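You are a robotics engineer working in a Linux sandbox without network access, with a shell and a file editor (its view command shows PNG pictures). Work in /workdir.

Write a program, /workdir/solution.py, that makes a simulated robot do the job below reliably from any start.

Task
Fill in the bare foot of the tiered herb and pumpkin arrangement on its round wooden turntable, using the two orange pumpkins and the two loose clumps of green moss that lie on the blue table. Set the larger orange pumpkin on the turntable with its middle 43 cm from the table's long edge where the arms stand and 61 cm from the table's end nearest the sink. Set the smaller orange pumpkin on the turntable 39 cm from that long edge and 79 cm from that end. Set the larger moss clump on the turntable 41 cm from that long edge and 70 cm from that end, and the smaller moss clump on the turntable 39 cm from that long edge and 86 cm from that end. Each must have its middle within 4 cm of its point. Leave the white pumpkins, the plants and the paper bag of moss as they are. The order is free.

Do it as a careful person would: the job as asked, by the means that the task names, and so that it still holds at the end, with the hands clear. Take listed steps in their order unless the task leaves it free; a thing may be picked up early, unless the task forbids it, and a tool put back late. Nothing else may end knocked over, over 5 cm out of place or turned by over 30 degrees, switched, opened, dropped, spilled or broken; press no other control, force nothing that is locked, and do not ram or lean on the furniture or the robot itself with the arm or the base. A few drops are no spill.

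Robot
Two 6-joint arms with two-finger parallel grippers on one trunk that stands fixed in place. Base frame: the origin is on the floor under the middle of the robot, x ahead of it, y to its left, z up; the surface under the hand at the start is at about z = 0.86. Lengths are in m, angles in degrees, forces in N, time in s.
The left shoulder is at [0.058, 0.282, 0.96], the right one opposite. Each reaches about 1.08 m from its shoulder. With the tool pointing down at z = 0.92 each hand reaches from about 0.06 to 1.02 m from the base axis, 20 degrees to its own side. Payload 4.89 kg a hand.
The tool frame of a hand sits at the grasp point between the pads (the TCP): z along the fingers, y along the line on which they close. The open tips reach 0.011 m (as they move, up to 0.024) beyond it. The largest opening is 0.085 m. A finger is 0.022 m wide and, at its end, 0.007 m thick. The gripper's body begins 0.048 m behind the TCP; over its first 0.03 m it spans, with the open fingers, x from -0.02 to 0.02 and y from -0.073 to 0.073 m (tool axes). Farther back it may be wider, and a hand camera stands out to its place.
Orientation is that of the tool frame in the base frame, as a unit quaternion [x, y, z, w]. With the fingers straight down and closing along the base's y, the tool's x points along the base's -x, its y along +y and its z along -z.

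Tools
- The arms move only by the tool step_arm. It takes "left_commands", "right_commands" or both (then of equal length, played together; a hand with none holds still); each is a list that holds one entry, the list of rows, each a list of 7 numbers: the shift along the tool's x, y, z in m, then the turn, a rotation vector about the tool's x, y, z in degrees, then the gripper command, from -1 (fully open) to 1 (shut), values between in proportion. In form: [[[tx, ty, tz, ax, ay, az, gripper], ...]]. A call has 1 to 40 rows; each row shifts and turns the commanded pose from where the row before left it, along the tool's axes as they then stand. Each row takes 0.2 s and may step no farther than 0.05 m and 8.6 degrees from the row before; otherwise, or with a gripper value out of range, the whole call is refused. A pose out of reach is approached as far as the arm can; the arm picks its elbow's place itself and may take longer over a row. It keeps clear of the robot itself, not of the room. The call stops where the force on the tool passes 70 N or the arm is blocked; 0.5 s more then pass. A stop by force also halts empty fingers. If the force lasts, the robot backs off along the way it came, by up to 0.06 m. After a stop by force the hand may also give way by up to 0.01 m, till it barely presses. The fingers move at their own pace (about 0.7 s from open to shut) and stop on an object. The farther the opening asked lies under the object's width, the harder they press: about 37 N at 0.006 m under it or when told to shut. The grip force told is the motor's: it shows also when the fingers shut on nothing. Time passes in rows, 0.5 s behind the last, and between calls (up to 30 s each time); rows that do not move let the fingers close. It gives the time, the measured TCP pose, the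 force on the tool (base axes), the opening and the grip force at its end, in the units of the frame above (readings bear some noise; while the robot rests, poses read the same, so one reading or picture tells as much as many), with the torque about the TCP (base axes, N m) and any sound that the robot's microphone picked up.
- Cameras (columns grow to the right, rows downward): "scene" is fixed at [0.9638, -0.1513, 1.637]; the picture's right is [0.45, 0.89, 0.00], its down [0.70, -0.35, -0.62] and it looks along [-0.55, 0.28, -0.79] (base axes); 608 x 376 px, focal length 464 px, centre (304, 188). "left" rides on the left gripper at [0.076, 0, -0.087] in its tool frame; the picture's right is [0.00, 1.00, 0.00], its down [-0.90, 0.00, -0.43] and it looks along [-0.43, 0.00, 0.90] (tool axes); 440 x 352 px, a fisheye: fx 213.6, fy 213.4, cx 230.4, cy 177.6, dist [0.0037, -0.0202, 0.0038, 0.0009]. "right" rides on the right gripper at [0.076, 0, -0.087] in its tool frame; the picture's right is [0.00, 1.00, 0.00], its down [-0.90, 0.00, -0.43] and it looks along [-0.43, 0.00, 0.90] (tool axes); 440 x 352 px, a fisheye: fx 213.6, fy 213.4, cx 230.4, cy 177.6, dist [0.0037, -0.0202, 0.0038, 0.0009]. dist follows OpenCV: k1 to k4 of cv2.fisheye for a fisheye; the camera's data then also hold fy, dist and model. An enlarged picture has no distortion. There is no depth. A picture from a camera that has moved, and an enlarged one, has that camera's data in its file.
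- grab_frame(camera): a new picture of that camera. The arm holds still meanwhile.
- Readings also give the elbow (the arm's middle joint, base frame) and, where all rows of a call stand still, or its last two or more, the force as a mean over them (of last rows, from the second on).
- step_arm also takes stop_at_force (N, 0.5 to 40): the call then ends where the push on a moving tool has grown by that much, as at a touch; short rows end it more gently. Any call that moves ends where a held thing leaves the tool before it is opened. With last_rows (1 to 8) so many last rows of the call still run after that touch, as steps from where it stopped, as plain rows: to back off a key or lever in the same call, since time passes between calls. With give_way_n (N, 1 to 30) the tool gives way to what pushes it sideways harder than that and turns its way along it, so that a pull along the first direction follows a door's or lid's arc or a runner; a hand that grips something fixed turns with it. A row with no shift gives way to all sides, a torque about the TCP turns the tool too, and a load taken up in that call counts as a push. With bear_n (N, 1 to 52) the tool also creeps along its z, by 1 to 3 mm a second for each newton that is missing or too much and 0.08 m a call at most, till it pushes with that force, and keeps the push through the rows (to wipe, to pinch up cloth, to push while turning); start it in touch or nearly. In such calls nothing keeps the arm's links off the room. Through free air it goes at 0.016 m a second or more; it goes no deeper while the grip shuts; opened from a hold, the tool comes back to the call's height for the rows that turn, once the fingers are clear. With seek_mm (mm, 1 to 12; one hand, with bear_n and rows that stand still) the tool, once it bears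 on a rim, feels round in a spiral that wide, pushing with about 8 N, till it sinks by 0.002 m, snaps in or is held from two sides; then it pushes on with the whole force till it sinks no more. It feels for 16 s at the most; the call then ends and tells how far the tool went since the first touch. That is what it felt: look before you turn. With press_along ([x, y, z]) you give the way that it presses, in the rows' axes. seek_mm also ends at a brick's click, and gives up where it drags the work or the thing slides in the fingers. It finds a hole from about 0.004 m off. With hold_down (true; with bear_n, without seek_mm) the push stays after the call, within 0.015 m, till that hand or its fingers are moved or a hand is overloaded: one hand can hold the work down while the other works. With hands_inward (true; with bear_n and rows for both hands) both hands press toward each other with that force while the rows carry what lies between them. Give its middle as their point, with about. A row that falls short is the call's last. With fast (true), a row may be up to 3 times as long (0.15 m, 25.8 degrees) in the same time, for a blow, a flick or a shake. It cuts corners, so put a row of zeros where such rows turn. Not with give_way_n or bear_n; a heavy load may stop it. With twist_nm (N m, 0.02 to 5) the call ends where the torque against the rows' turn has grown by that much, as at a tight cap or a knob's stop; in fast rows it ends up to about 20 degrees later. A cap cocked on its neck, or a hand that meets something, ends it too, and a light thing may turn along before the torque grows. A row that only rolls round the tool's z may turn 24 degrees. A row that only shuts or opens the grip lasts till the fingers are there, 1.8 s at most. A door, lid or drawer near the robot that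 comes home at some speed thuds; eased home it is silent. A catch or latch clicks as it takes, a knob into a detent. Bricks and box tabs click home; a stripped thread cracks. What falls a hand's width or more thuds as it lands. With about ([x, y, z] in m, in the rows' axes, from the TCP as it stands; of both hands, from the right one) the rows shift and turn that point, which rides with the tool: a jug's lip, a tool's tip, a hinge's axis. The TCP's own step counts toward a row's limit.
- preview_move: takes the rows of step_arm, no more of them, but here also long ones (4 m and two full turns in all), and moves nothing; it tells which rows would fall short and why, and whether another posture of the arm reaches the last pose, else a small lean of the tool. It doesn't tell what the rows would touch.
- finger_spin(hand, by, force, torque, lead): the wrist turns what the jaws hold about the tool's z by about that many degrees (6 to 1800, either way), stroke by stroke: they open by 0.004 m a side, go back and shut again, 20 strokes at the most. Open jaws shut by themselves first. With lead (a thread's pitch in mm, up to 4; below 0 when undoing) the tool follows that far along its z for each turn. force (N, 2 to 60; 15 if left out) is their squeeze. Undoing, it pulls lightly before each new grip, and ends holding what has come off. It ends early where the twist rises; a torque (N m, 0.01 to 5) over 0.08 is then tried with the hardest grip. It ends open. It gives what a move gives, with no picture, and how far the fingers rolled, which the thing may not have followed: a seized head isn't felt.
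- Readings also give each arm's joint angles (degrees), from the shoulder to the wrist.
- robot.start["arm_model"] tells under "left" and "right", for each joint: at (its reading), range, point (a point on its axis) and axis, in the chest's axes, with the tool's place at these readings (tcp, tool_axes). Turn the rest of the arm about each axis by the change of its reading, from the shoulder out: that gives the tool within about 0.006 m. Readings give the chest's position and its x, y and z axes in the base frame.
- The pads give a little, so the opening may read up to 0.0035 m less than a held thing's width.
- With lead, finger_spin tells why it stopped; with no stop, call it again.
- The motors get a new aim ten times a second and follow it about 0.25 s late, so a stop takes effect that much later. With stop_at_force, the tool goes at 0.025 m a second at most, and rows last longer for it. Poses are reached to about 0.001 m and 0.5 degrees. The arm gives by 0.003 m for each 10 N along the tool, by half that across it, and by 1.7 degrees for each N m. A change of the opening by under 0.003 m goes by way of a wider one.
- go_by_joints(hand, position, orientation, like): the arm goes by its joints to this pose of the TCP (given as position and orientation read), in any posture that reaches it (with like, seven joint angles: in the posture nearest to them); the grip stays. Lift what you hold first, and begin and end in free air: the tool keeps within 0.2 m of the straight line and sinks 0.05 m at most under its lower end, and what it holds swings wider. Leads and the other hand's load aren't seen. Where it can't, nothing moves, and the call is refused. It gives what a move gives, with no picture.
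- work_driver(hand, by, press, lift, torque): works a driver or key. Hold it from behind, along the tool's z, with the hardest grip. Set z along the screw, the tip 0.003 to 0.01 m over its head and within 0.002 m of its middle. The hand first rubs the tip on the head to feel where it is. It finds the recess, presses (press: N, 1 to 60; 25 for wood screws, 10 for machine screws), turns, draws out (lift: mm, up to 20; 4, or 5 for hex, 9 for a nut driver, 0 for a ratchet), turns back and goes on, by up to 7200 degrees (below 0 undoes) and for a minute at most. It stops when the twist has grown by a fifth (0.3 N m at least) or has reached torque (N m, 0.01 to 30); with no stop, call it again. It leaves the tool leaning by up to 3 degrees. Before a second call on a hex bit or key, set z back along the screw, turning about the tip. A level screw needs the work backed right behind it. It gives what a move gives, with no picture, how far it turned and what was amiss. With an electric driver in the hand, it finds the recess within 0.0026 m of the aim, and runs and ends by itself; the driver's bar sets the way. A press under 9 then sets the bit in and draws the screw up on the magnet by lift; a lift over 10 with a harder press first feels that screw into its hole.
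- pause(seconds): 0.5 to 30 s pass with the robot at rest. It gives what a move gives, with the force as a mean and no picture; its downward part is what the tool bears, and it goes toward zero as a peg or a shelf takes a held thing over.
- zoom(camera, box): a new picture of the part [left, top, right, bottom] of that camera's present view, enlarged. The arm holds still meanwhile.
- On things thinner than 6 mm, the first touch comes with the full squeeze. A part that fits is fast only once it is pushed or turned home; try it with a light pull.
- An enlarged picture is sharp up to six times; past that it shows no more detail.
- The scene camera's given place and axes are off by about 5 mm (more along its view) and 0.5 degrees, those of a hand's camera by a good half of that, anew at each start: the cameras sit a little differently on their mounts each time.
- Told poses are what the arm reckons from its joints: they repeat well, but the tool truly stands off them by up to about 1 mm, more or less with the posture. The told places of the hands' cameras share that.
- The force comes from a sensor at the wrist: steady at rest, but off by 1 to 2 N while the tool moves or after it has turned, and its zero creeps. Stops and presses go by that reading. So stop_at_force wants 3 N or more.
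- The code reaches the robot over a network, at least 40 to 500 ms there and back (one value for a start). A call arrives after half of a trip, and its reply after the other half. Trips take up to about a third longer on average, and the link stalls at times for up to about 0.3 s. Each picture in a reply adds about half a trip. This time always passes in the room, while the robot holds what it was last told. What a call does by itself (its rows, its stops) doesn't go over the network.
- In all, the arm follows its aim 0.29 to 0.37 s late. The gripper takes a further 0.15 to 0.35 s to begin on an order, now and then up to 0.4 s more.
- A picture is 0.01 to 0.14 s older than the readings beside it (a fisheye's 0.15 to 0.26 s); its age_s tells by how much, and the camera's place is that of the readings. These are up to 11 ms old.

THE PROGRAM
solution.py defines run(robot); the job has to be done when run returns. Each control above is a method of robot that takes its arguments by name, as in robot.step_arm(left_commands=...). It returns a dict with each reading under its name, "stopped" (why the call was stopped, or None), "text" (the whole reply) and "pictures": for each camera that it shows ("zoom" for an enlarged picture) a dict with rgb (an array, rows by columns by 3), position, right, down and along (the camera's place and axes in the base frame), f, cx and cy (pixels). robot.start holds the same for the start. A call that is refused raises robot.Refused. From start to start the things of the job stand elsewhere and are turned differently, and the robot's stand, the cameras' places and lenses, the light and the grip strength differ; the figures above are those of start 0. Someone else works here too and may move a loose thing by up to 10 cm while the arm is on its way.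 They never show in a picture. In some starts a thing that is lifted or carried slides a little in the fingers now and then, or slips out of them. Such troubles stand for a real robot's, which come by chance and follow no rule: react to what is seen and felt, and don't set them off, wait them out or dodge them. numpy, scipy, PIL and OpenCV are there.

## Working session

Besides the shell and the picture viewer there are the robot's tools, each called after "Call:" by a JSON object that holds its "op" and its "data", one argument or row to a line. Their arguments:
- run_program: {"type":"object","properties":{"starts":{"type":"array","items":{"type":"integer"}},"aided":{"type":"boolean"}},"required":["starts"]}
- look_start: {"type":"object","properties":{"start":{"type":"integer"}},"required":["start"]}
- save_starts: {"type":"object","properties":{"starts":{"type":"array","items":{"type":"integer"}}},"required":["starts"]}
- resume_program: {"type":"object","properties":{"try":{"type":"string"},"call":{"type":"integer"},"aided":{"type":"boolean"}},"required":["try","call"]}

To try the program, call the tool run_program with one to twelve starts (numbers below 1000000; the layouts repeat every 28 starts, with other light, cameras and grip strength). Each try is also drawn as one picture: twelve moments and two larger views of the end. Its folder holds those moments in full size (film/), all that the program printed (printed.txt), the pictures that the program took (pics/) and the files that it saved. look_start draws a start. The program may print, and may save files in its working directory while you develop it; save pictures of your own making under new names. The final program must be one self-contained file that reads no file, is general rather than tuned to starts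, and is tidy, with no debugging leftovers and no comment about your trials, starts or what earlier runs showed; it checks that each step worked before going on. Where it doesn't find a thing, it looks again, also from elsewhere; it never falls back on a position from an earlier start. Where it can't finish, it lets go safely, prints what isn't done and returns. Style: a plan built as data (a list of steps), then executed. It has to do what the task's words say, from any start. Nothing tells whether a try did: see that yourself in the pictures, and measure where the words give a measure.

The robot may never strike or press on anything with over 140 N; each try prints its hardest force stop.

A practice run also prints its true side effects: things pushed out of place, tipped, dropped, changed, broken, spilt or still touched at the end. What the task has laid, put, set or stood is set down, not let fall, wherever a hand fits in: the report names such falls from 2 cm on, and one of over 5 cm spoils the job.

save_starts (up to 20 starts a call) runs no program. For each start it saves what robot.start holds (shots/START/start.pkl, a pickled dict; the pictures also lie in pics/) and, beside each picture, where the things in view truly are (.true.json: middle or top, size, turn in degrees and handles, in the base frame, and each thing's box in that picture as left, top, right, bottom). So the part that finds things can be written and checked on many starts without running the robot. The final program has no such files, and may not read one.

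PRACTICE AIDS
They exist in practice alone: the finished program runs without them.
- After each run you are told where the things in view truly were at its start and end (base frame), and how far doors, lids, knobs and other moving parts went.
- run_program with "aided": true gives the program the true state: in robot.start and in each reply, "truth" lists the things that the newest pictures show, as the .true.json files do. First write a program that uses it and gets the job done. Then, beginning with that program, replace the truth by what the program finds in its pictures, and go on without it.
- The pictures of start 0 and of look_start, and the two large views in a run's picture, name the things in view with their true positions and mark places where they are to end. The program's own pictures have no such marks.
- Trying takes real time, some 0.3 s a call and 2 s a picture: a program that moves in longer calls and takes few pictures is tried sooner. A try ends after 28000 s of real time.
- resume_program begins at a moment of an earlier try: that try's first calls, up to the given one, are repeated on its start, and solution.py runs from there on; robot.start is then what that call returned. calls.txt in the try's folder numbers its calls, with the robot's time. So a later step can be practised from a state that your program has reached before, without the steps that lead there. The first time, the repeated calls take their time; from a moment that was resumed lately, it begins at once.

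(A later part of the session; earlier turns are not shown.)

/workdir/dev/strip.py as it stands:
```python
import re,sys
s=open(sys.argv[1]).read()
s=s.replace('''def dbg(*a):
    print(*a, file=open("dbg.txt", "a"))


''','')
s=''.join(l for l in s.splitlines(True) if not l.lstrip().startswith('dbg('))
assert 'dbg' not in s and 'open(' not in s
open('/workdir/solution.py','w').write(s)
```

Call:
{"op": "run_program", "data": {
  "starts": [141,150,157]
}}

```text
start 141: the program ran to its end; ended at 387 s after 300 calls; force stops 0; side effects: none; picture: runs/030_start141/film.png
truly, at the start (base frame, m): mini pumpkin middle [0.385, -0.197, 0.891], turned 85.0 degrees; turntable front top [0.675, 0.12, 0.91], turned -90.0 degrees; mini pumpkin middle [0.301, 0.229, 0.888], turned -7.0 degrees; moss clump middle [0.569, -0.21, 0.874]; moss clump middle [0.479, 0.4, 0.87]; wire vine sprig middle [0.776, 0.247, 0.962], turned to 0.0 degrees (shut 0.0, open 80.0); wire vine sprig middle [0.813, 0.261, 1.029], turned to 0.0 degrees (shut 0.0, open 80.0); wire vine sprig middle [0.791, 0.163, 1.017], turned to 0.0 degrees (shut 0.0, open 80.0); wire vine sprig middle [0.822, 0.264, 1.032], turned to 0.0 degrees (shut 0.0, open 80.0); wire vine sprig middle [0.827, 0.259, 1.028], turned to -0.0 degrees (shut 0.0, open 80.0); wire vine sprig middle [0.823, 0.169, 1.062], turned to 0.0 degrees (shut 0.0, open 80.0); wire vine sprig middle [0.824, 0.272, 1.01], turned to 0.0 degrees (shut 0.0, open 80.0); wire vine sprig middle [0.838, 0.235, 1.048], turned to -0.0 degrees (shut 0.0, open 80.0); wire vine sprig middle [0.82, 0.163, 1.042], turned to 0.0 degrees (shut 0.0, open 80.0); mini pumpkin middle [0.779, 0.196, 0.942], turned -82.0 degrees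; wire vine sprig middle [0.825, 0.291, 0.995], turned to 0.0 degrees (shut 0.0, open 80.0)
truly, at the end (base frame, m): mini pumpkin middle [0.696, -0.003, 0.941], turned -41.0 degrees; turntable front top [0.675, 0.12, 0.91], turned -90.0 degrees; mini pumpkin middle [0.659, 0.176, 0.938], turned 162.0 degrees; moss clump middle [0.569, -0.21, 0.874]; moss clump middle [0.483, 0.404, 0.87]; mini pumpkin middle [0.611, -0.51, 0.893], turned -166.0 degrees; ball of twine middle [0.63, 0.67, 0.895], turned -90.0 degrees
truly, parts that move: wire vine sprig turns from 0 (shut) to 80 (open) degrees: 0 at the start, 0 to 0 on the way, 0 at the end; wire vine sprig turns from 0 (shut) to 80 (open) degrees: 0 at the start, 0 to 0 on the way, 0 at the end; wire vine sprig turns from 0 (shut) to 80 (open) degrees: 0 at the start, 0 to 0 on the way, 0 at the end; wire vine sprig turns from 0 (shut) to 80 (open) degrees: 0 at the start, 0 to 0 on the way, 0 at the end; wire vine sprig turns from 0 (shut) to 80 (open) degrees: -0 at the start, -0 to -0 on the way, -0 at the end; wire vine sprig turns from 0 (shut) to 80 (open) degrees: 0 at the start, 0 to 0 on the way, 0 at the end; wire vine sprig turns from 0 (shut) to 80 (open) degrees: 0 at the start, 0 to 0 on the way, 0 at the end; wire vine sprig turns from 0 (shut) to 80 (open) degrees: -0 at the start, -0 to -0 on the way, -0 at the end
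TEST setup it slipped out of the fingers
TEST larger orange pumpkin tipped Tilt(angle=180.0, bearing=0.0)
The larger orange pumpkin: it slipped out of the fingers.
The larger orange pumpkin: it slipped out of the fingers.
TEST smaller orange pumpkin tipped Tilt(angle=90.0, bearing=-89.92310090566207)
Done: the larger orange pumpkin is 0.4 cm from its point.
Done: the smaller orange pumpkin is 0.3 cm from its point.

start 150: the program ran to its end; ended at 375 s after 270 calls; force stops 0; side effects: none; picture: runs/030_start150/film.png
truly, at the start (base frame, m): mini pumpkin middle [0.312, -0.11, 0.891], turned 85.0 degrees; turntable front top [0.625, 0.17, 0.91], turned -90.0 degrees; mini pumpkin middle [0.28, 0.258, 0.888], turned 41.0 degrees; moss clump middle [0.519, -0.16, 0.874]; moss clump middle [0.429, 0.45, 0.87]; sage sprig middle [0.786, 0.364, 1.16], turned to -0.1 degrees (shut 0.0, open 80.0); wire vine sprig middle [0.763, 0.311, 1.029], turned to 0.0 degrees (shut 0.0, open 80.0); wire vine sprig middle [0.726, 0.297, 0.962], turned to 0.0 degrees (shut 0.0, open 80.0); wire vine sprig middle [0.772, 0.314, 1.032], turned to 0.0 degrees (shut 0.0, open 80.0); wire vine sprig middle [0.777, 0.309, 1.028], turned to -0.0 degrees (shut 0.0, open 80.0); wire vine sprig middle [0.774, 0.322, 1.01], turned to 0.0 degrees (shut 0.0, open 80.0); wire vine sprig middle [0.775, 0.341, 0.995], turned to 0.0 degrees (shut 0.0, open 80.0); wire vine sprig middle [0.772, 0.3, 0.998], turned to 0.0 degrees (shut 0.0, open 80.0); nursery pot middle [0.683, 0.517, 0.906], turned -178.0 degrees; wire vine sprig middle [0.741, 0.213, 1.017], turned to 0.0 degrees (shut 0.0, open 80.0); oregano sprig middle [0.81, 0.408, 1.052], turned to 0.0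 degrees (shut 0.0, open 80.0)
truly, at the end (base frame, m): mini pumpkin middle [0.646, 0.043, 0.941], turned -99.0 degrees; turntable front top [0.625, 0.17, 0.91], turned -90.0 degrees; mini pumpkin middle [0.609, 0.223, 0.938], turned 71.0 degrees; moss clump middle [0.519, -0.16, 0.874]; moss clump middle [0.429, 0.45, 0.87]; ball of twine middle [0.58, 0.72, 0.895], turned -90.0 degrees; mini pumpkin middle [0.561, -0.46, 0.893], turned -166.0 degrees; nursery pot middle [0.683, 0.517, 0.906], turned -178.0 degrees
truly, parts that move: sage sprig turns from 0 (shut) to 80 (open) degrees: -0.1 at the start, -0.1 to -0.1 on the way, -0.1 at the end; wire vine sprig turns from 0 (shut) to 80 (open) degrees: 0 at the start, 0 to 0 on the way, 0 at the end; wire vine sprig turns from 0 (shut) to 80 (open) degrees: 0 at the start, 0 to 0 on the way, 0 at the end; wire vine sprig turns from 0 (shut) to 80 (open) degrees: 0 at the start, 0 to 0 on the way, 0 at the end; wire vine sprig turns from 0 (shut) to 80 (open) degrees: -0 at the start, -0 to -0 on the way, -0 at the end; wire vine sprig turns from 0 (shut) to 80 (open) degrees: 0 at the start, 0 to 0 on the way, 0 at the end; wire vine sprig turns from 0 (shut) to 80 (open) degrees: 0 at the start, 0 to 0 on the way, 0 at the end; wire vine sprig turns from 0 (shut) to 80 (open) degrees: 0 at the start, 0 to 0 on the way, 0 at the end
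TEST setup it has moved
TEST larger orange pumpkin tipped Tilt(angle=90.0, bearing=268.73508741268716)
TEST smaller orange pumpkin tipped Tilt(angle=90.0, bearing=268.5291689809479)
Done: the larger orange pumpkin is 0.3 cm from its point.
Done: the smaller orange pumpkin is 0.2 cm from its point.

start 157: the program ran to its end; ended at 390 s after 290 calls; force stops 0; side effects: none; picture: runs/030_start157/film.png
truly, at the start (base frame, m): mini pumpkin middle [0.41, 0.035, 0.891], turned -90.0 degrees; turntable front top [0.675, 0.17, 0.91], turned -90.0 degrees; mini pumpkin middle [0.345, 0.218, 0.888], turned -32.0 degrees; moss clump middle [0.569, -0.16, 0.874]; moss clump middle [0.479, 0.45, 0.87]; sage sprig middle [0.836, 0.364, 1.16], turned to -0.1 degrees (shut 0.0, open 80.0); wire vine sprig middle [0.813, 0.311, 1.029], turned to 0.0 degrees (shut 0.0, open 80.0); wire vine sprig middle [0.791, 0.213, 1.017], turned to 0.0 degrees (shut 0.0, open 80.0); wire vine sprig middle [0.849, 0.296, 1.124], turned to 0.0 degrees (shut 0.0, open 80.0); wire vine sprig middle [0.776, 0.297, 0.962], turned to 0.0 degrees (shut 0.0, open 80.0); wire vine sprig middle [0.822, 0.314, 1.032], turned to 0.0 degrees (shut 0.0, open 80.0); marjoram sprig middle [0.859, 0.339, 1.174], turned to -0.0 degrees (shut 0.0, open 80.0); wire vine sprig middle [0.823, 0.219, 1.062], turned to 0.0 degrees (shut 0.0, open 80.0); wire vine sprig middle [0.855, 0.285, 1.13], turned to -0.0 degrees (shut 0.0, open 80.0); wire vine sprig middle [0.827, 0.309, 1.028], turned to -0.0 degrees (shut 0.0, open 80.0); wire vine sprig middle [0.855, 0.289, 1.107], turned to -0.0 degrees (shut 0.0, open 80.0)
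truly, at the end (base frame, m): mini pumpkin middle [0.702, 0.045, 0.941], turned -102.0 degrees; turntable front top [0.675, 0.17, 0.91], turned -90.0 degrees; mini pumpkin middle [0.662, 0.223, 0.938], turned 97.0 degrees; moss clump middle [0.569, -0.16, 0.874]; moss clump middle [0.479, 0.45, 0.87]; mini pumpkin middle [0.611, -0.46, 0.893], turned -166.0 degrees; ball of twine middle [0.63, 0.72, 0.895], turned -90.0 degrees
truly, parts that move: sage sprig turns from 0 (shut) to 80 (open) degrees: -0.1 at the start, -0.1 to -0.1 on the way, -0.1 at the end; wire vine sprig turns from 0 (shut) to 80 (open) degrees: 0 at the start, 0 to 0 on the way, 0 at the end; wire vine sprig turns from 0 (shut) to 80 (open) degrees: 0 at the start, 0 to 0 on the way, 0 at the end; wire vine sprig turns from 0 (shut) to 80 (open) degrees: 0 at the start, 0 to 0 on the way, 0 at the end; wire vine sprig turns from 0 (shut) to 80 (open) degrees: 0 at the start, 0 to 0 on the way, 0 at the end; wire vine sprig turns from 0 (shut) to 80 (open) degrees: 0 at the start, 0 to 0 on the way, 0 at the end; marjoram sprig turns from 0 (shut) to 80 (open) degrees: -0 at the start, -0 to -0 on the way, -0 at the end; wire vine sprig turns from 0 (shut) to 80 (open) degrees: 0 at the start, 0 to 0 on the way, 0 at the end
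TEST setup it slipped out of the fingers
TEST larger orange pumpkin tipped Tilt(angle=90.0, bearing=269.3284928089981)
TEST setup the left hand did not get through (stopped in row 11 (left hand): the held thing left the tool; the commanded pose is now the measured one)
TEST smaller orange pumpkin tipped Tilt(angle=180.0, bearing=0.0)
Done: the larger orange pumpkin is 0.3 cm from its point.
Done: the smaller orange pumpkin is 0.8 cm from its point.
```

```bash
cd /workdir; python3 dev/strip.py dev/v5.py; for d in runs/030_*; do echo == $d; grep -E "tilt|stand_up|setup|turned" $d/dbg.txt | sed 's/np.float64//g' | sed -E 's/([0-9]\.[0-9]{2})[0-9]+/\1/g' | cut -c1-110; done
```

```text
== runs/030_start141
  tilt Tilt(angle=(0.93), bearing=(176.87))
  tilt Tilt(angle=180.0, bearing=0.0)
---- setup done
  tilt Tilt(angle=180.0, bearing=0.0)
  stand_up Tilt(angle=180.0, bearing=0.0) ((-90.03), (0.0, -38.0)) (0.0, 68.0)
  turned [ 0.45 -0.31  0.90] stopped in row 2 (right hand): the force on the tool changed by as much as was as
  tilt Tilt(angle=180.0, bearing=0.0)
  tilt Tilt(angle=180.0, bearing=0.0)
  stand_up Tilt(angle=180.0, bearing=0.0) ((-90.03), (0.0, -38.0)) (0.0, 68.0)
  turned [ 0.41 -0.31   0.88] stopped in row 9 (right hand): the force on the tool changed by as much as was a
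  tilt Tilt(angle=180.0, bearing=0.0)
  stand_up Tilt(angle=180.0, bearing=0.0) ((-90.03), (0.0, -38.0)) (0.0, 68.0)
  tilt Tilt(angle=180.0, bearing=0.0)
  stand_up Tilt(angle=180.0, bearing=0.0) ((-90.03), (0.0, -38.0)) (0.0, 68.0)
  turned [ 0.42 -0.27  0.89] stopped in row 7 (right hand): the force on the tool changed by as much as was as
  tilt Tilt(angle=90.0, bearing=228.87)
  stand_up Tilt(angle=90.0, bearing=228.87) (-131.12, (0.0, 0.0)) (0.0, 68.0)
  turned [ 0.42 -0.29  0.87] stopped in row 9 (right hand): the force on the tool changed by as much as was as
  tilt Tilt(angle=(1.00), bearing=(161.26))
  tilt Tilt(angle=(1.23), bearing=(171.38))
  tilt Tilt(angle=(1.78), bearing=(2.28))
  tilt Tilt(angle=(1.18), bearing=(-5.51))
  tilt Tilt(angle=90.0, bearing=-89.92)
---- setup done
  tilt Tilt(angle=90.0, bearing=262.77)
  stand_up Tilt(angle=90.0, bearing=262.77) (82.77, (0.0, 0.0)) (0.0, 68.0)
  turned [0.41 0.36   0.87] stopped in row 9 (left hand): the force on the tool changed by as much as was aske
  tilt Tilt(angle=(3.01), bearing=(-178.93))
== runs/030_start150
  tilt Tilt(angle=(1.02), bearing=(179.09))
  tilt Tilt(angle=(1.07), bearing=(-174.77))
  tilt Tilt(angle=(1.61), bearing=(-38.49))
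  tilt Tilt(angle=(0.97), bearing=(-172.80))
  tilt Tilt(angle=90.0, bearing=268.73)
---- setup done
  tilt Tilt(angle=90.0, bearing=-61.37)
  stand_up Tilt(angle=90.0, bearing=-61.37) (-61.37, (0.0, 0.0)) (0.0, 68.0)
  turned [ 0.36 -0.27  0.87] stopped in row 9 (right hand): the force on the tool changed by as much as was as
  tilt Tilt(angle=(1.29), bearing=(121.51))
  tilt Tilt(angle=(1.92), bearing=(61.17))
  tilt Tilt(angle=(1.87), bearing=(64.30))
  tilt Tilt(angle=90.0, bearing=268.52)
---- setup done
  tilt Tilt(angle=90.0, bearing=191.72)
  stand_up Tilt(angle=90.0, bearing=191.72) (11.72, (0.0, 0.0)) (0.0, 68.0)
  turned [0.36  0.38 0.88] stopped in row 9 (left hand): the force on the tool changed by as much as was asked
  tilt Tilt(angle=180.0, bearing=0.0)
  stand_up Tilt(angle=180.0, bearing=0.0) ((89.80), (0.0, -38.0)) (0.0, 68.0)
  turned [0.35 0.38 0.89] stopped in row 7 (left hand): the force on the tool changed by as much as was asked;
  tilt Tilt(angle=180.0, bearing=0.0)
  stand_up Tilt(angle=180.0, bearing=0.0) ((89.80), (0.0, -38.0)) (0.0, 68.0)
  turned [0.35 0.35 0.90] stopped in row 6 (left hand): the force on the tool changed by as much as was asked;
  tilt Tilt(angle=(1.30), bearing=(47.95))
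== runs/030_start157
  tilt Tilt(angle=(1.06), bearing=(-177.81))
  tilt Tilt(angle=(1.24), bearing=(177.36))
  tilt Tilt(angle=(1.18), bearing=(162.27))
  tilt Tilt(angle=90.0, bearing=269.32)
---- setup done
  tilt Tilt(angle=90.0, bearing=178.25)
  stand_up Tilt(angle=90.0, bearing=178.25) (-1.74, (0.0, 0.0)) (0.0, 68.0)
  turned [ 0.42 -0.27  0.88] stopped in row 9 (right hand): the force on the tool changed by as much as was as
  tilt Tilt(angle=180.0, bearing=0.0)
  stand_up Tilt(angle=180.0, bearing=0.0) ((-90.04), (0.0, -38.0)) (0.0, 68.0)
  turned [ 0.42 -0.27  0.89] stopped in row 7 (right hand): the force on the tool changed by as much as was as
  tilt Tilt(angle=90.0, bearing=267.17)
  stand_up Tilt(angle=90.0, bearing=267.17) (-92.82, (0.0, 0.0)) (0.0, 68.0)
  turned [ 0.41 -0.29  0.88] stopped in row 9 (right hand): the force on the tool changed by as much as was as
  tilt Tilt(angle=(1.80), bearing=(129.49))
  tilt Tilt(angle=(1.58), bearing=(-46.05))
  tilt Tilt(angle=(1.40), bearing=(-59.86))
  tilt Tilt(angle=(1.61), bearing=(46.95))
  tilt Tilt(angle=180.0, bearing=0.0)
---- setup done
  tilt Tilt(angle=180.0, bearing=0.0)
  stand_up Tilt(angle=180.0, bearing=0.0) ((89.95), (0.0, -38.0)) (0.0, 68.0)
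  turned [0.41 0.37 0.89] stopped in row 7 (left hand): the force on the tool changed by as much as was asked;
  tilt Tilt(angle=(1.72), bearing=(140.73))
```

```bash
cd /workdir; cp solution.py dev/final2.py; md5sum solution.py; grep -nE "dbg|open\(|TEST|truth|start [0-9]" solution.py; python3 -m pyflakes solution.py 2>&1 | head; awk 'length>120' solution.py | wc -l; diff dev/final1.py solution.py
```

```text
f5b155d605e04a095050c02725cc36ad  solution.py
python3.13: No module named pyflakes
0
26,27c26
< LEAN_TO_TAKE = (0.0, -38.0)    # from here to the next lean, the hand tips a pumpkin past its side
< LEAN_TO_RIGHT = (0.0, 68.0)
---
> PITCH_RANGE = (-38.0, 68.0)    # from one end to the other, the hand tips a pumpkin past its side
39a39,41
> STEM_HEIGHT = 0.026            # over a pumpkin's middle
> LEANING, ON_ITS_SIDE, OVERTURNED = 15.0, 90.0, 180.0   # tilts of a pumpkin that is not upright
> 
126a129,135
> @dataclass(frozen=True)
> class Tilt:
>     """How far a pumpkin's stem is from upright, and which way it points, seen from above."""
>     angle: float = 0.0
>     bearing: float = 0.0
> 
> 
187,190c196,201
<     def shows_stem(self, sighting):
<         """Whether a pumpkin has a darker, greener patch near its middle."""
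<         pixels = np.moveaxis(np.indices(self.hue.shape)[::-1], 0, -1)
<         disc = self.rays(pixels) @ sighting.ray > np.cos(0.35 * sighting.spans[0])
---
>     def tilt(self, sighting, level):
>         """A pumpkin's tilt, told from above by its outline and by the darker, greener patch of its stem."""
>         if sighting.oblong:
>             return Tilt(ON_ITS_SIDE, sighting.bearing + 90)
>         rays = self.rays(np.moveaxis(np.indices(self.hue.shape)[::-1], 0, -1))
>         disc = rays @ sighting.ray > np.cos(0.35 * sighting.spans[0])
192,193c203,208
<         share = np.mean((hue > np.median(hue) + 6) & (value < 0.75 * np.median(value)))
<         return share > 0.035
---
>         stem = (hue > np.median(hue) + 6) & (value < 0.75 * np.median(value))
>         if stem.mean() < 0.035:
>             return Tilt(OVERTURNED)
>         middle, ray = sighting.middle(level), rays[disc][stem].mean(0)
>         x, y, _ = self.origin + ray * (middle[2] + STEM_HEIGHT - self.origin[2]) / ray[2] - middle
>         return Tilt(*np.degrees([np.arcsin(min(1.0, np.hypot(x, y) / STEM_HEIGHT)), np.arctan2(y, x)]))
473c488
<     tipped: Sighting = None     # how a pumpkin looks that does not stand on its foot
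---
>     tilt: Tilt = Tilt()
484a500,503
>     def tipped(self):
>         return self.tilt.angle > LEANING
> 
>     @property
667c686
<                 thing.tipped = self.seen_tipped(hand, view, thing.middle) if thing.kind is PUMPKIN else None
---
>                 thing.tilt = self.tilt(hand, view, thing) if thing.kind is PUMPKIN else Tilt()
671,675c690,694
<     def seen_tipped(self, hand, view, place):
<         """The sighting of a pumpkin in an enlarged picture from above, unless it is round with its stem on top."""
<         close = self.hands.look_closely(hand, view, place, 0.07)
<         sighting = close.nearest(PUMPKIN, place, 0.015)
<         return sighting if sighting and (sighting.oblong or not close.shows_stem(sighting)) else None
---
>     def tilt(self, hand, view, pumpkin):
>         """The tilt of a pumpkin under the hand, from an enlarged picture."""
>         close = self.hands.look_closely(hand, view, pumpkin.middle, 0.07)
>         sighting = close.nearest(PUMPKIN, pumpkin.middle, 0.015)
>         return close.tilt(sighting, pumpkin.level) if sighting else Tilt()
766,767c785,786
<         """Tip a pumpkin along the table, so that it rolls toward its foot. It may take several turns."""
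<         hands = self.hands
---
>         """Tip a pumpkin toward its foot. One that lies on its side or its top may take several turns."""
>         hands, tilt = self.hands, thing.tilt
770,771c789,794
<         if thing.tipped.oblong:     # it lies on its side, so the fingers must close along its long span
<             taking = SIDE[hand] * ((SIDE[hand] * thing.tipped.bearing - 45) % 180 - 45), UPRIGHT
---
>         if tilt.angle == OVERTURNED:
>             taking = sideways, (0.0, PITCH_RANGE[0])
>         else:                   # the fingers close along the axis that it has to turn about
>             taking = SIDE[hand] * ((SIDE[hand] * tilt.bearing + 45) % 180 - 45), UPRIGHT
>         if tilt.angle < ON_ITS_SIDE:
>             righted = 0.0, np.clip(-tilt.angle * heading(taking[0]) @ heading(tilt.bearing), *PITCH_RANGE)
773c796
<             taking = sideways, LEAN_TO_TAKE
---
>             righted = 0.0, PITCH_RANGE[1]
776c799
<         for yaw, lean in (taking, (sideways, taking[1]), (sideways, LEAN_TO_RIGHT)):
---
>         for yaw, lean in (taking, (sideways, taking[1]), (sideways, righted)):
779c802
<         self.touch_down(hand, thing, [*place, TABLE_Z + thing.width / 2], sideways, LEAN_TO_RIGHT)
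---
>         self.touch_down(hand, thing, [*place, TABLE_Z + thing.width / 2], sideways, righted)
781c804
<         hands.move(hand, [*place, HOVER_Z], sideways, LEAN_TO_RIGHT)
---
>         hands.move(hand, [*place, HOVER_Z], sideways, righted)
```

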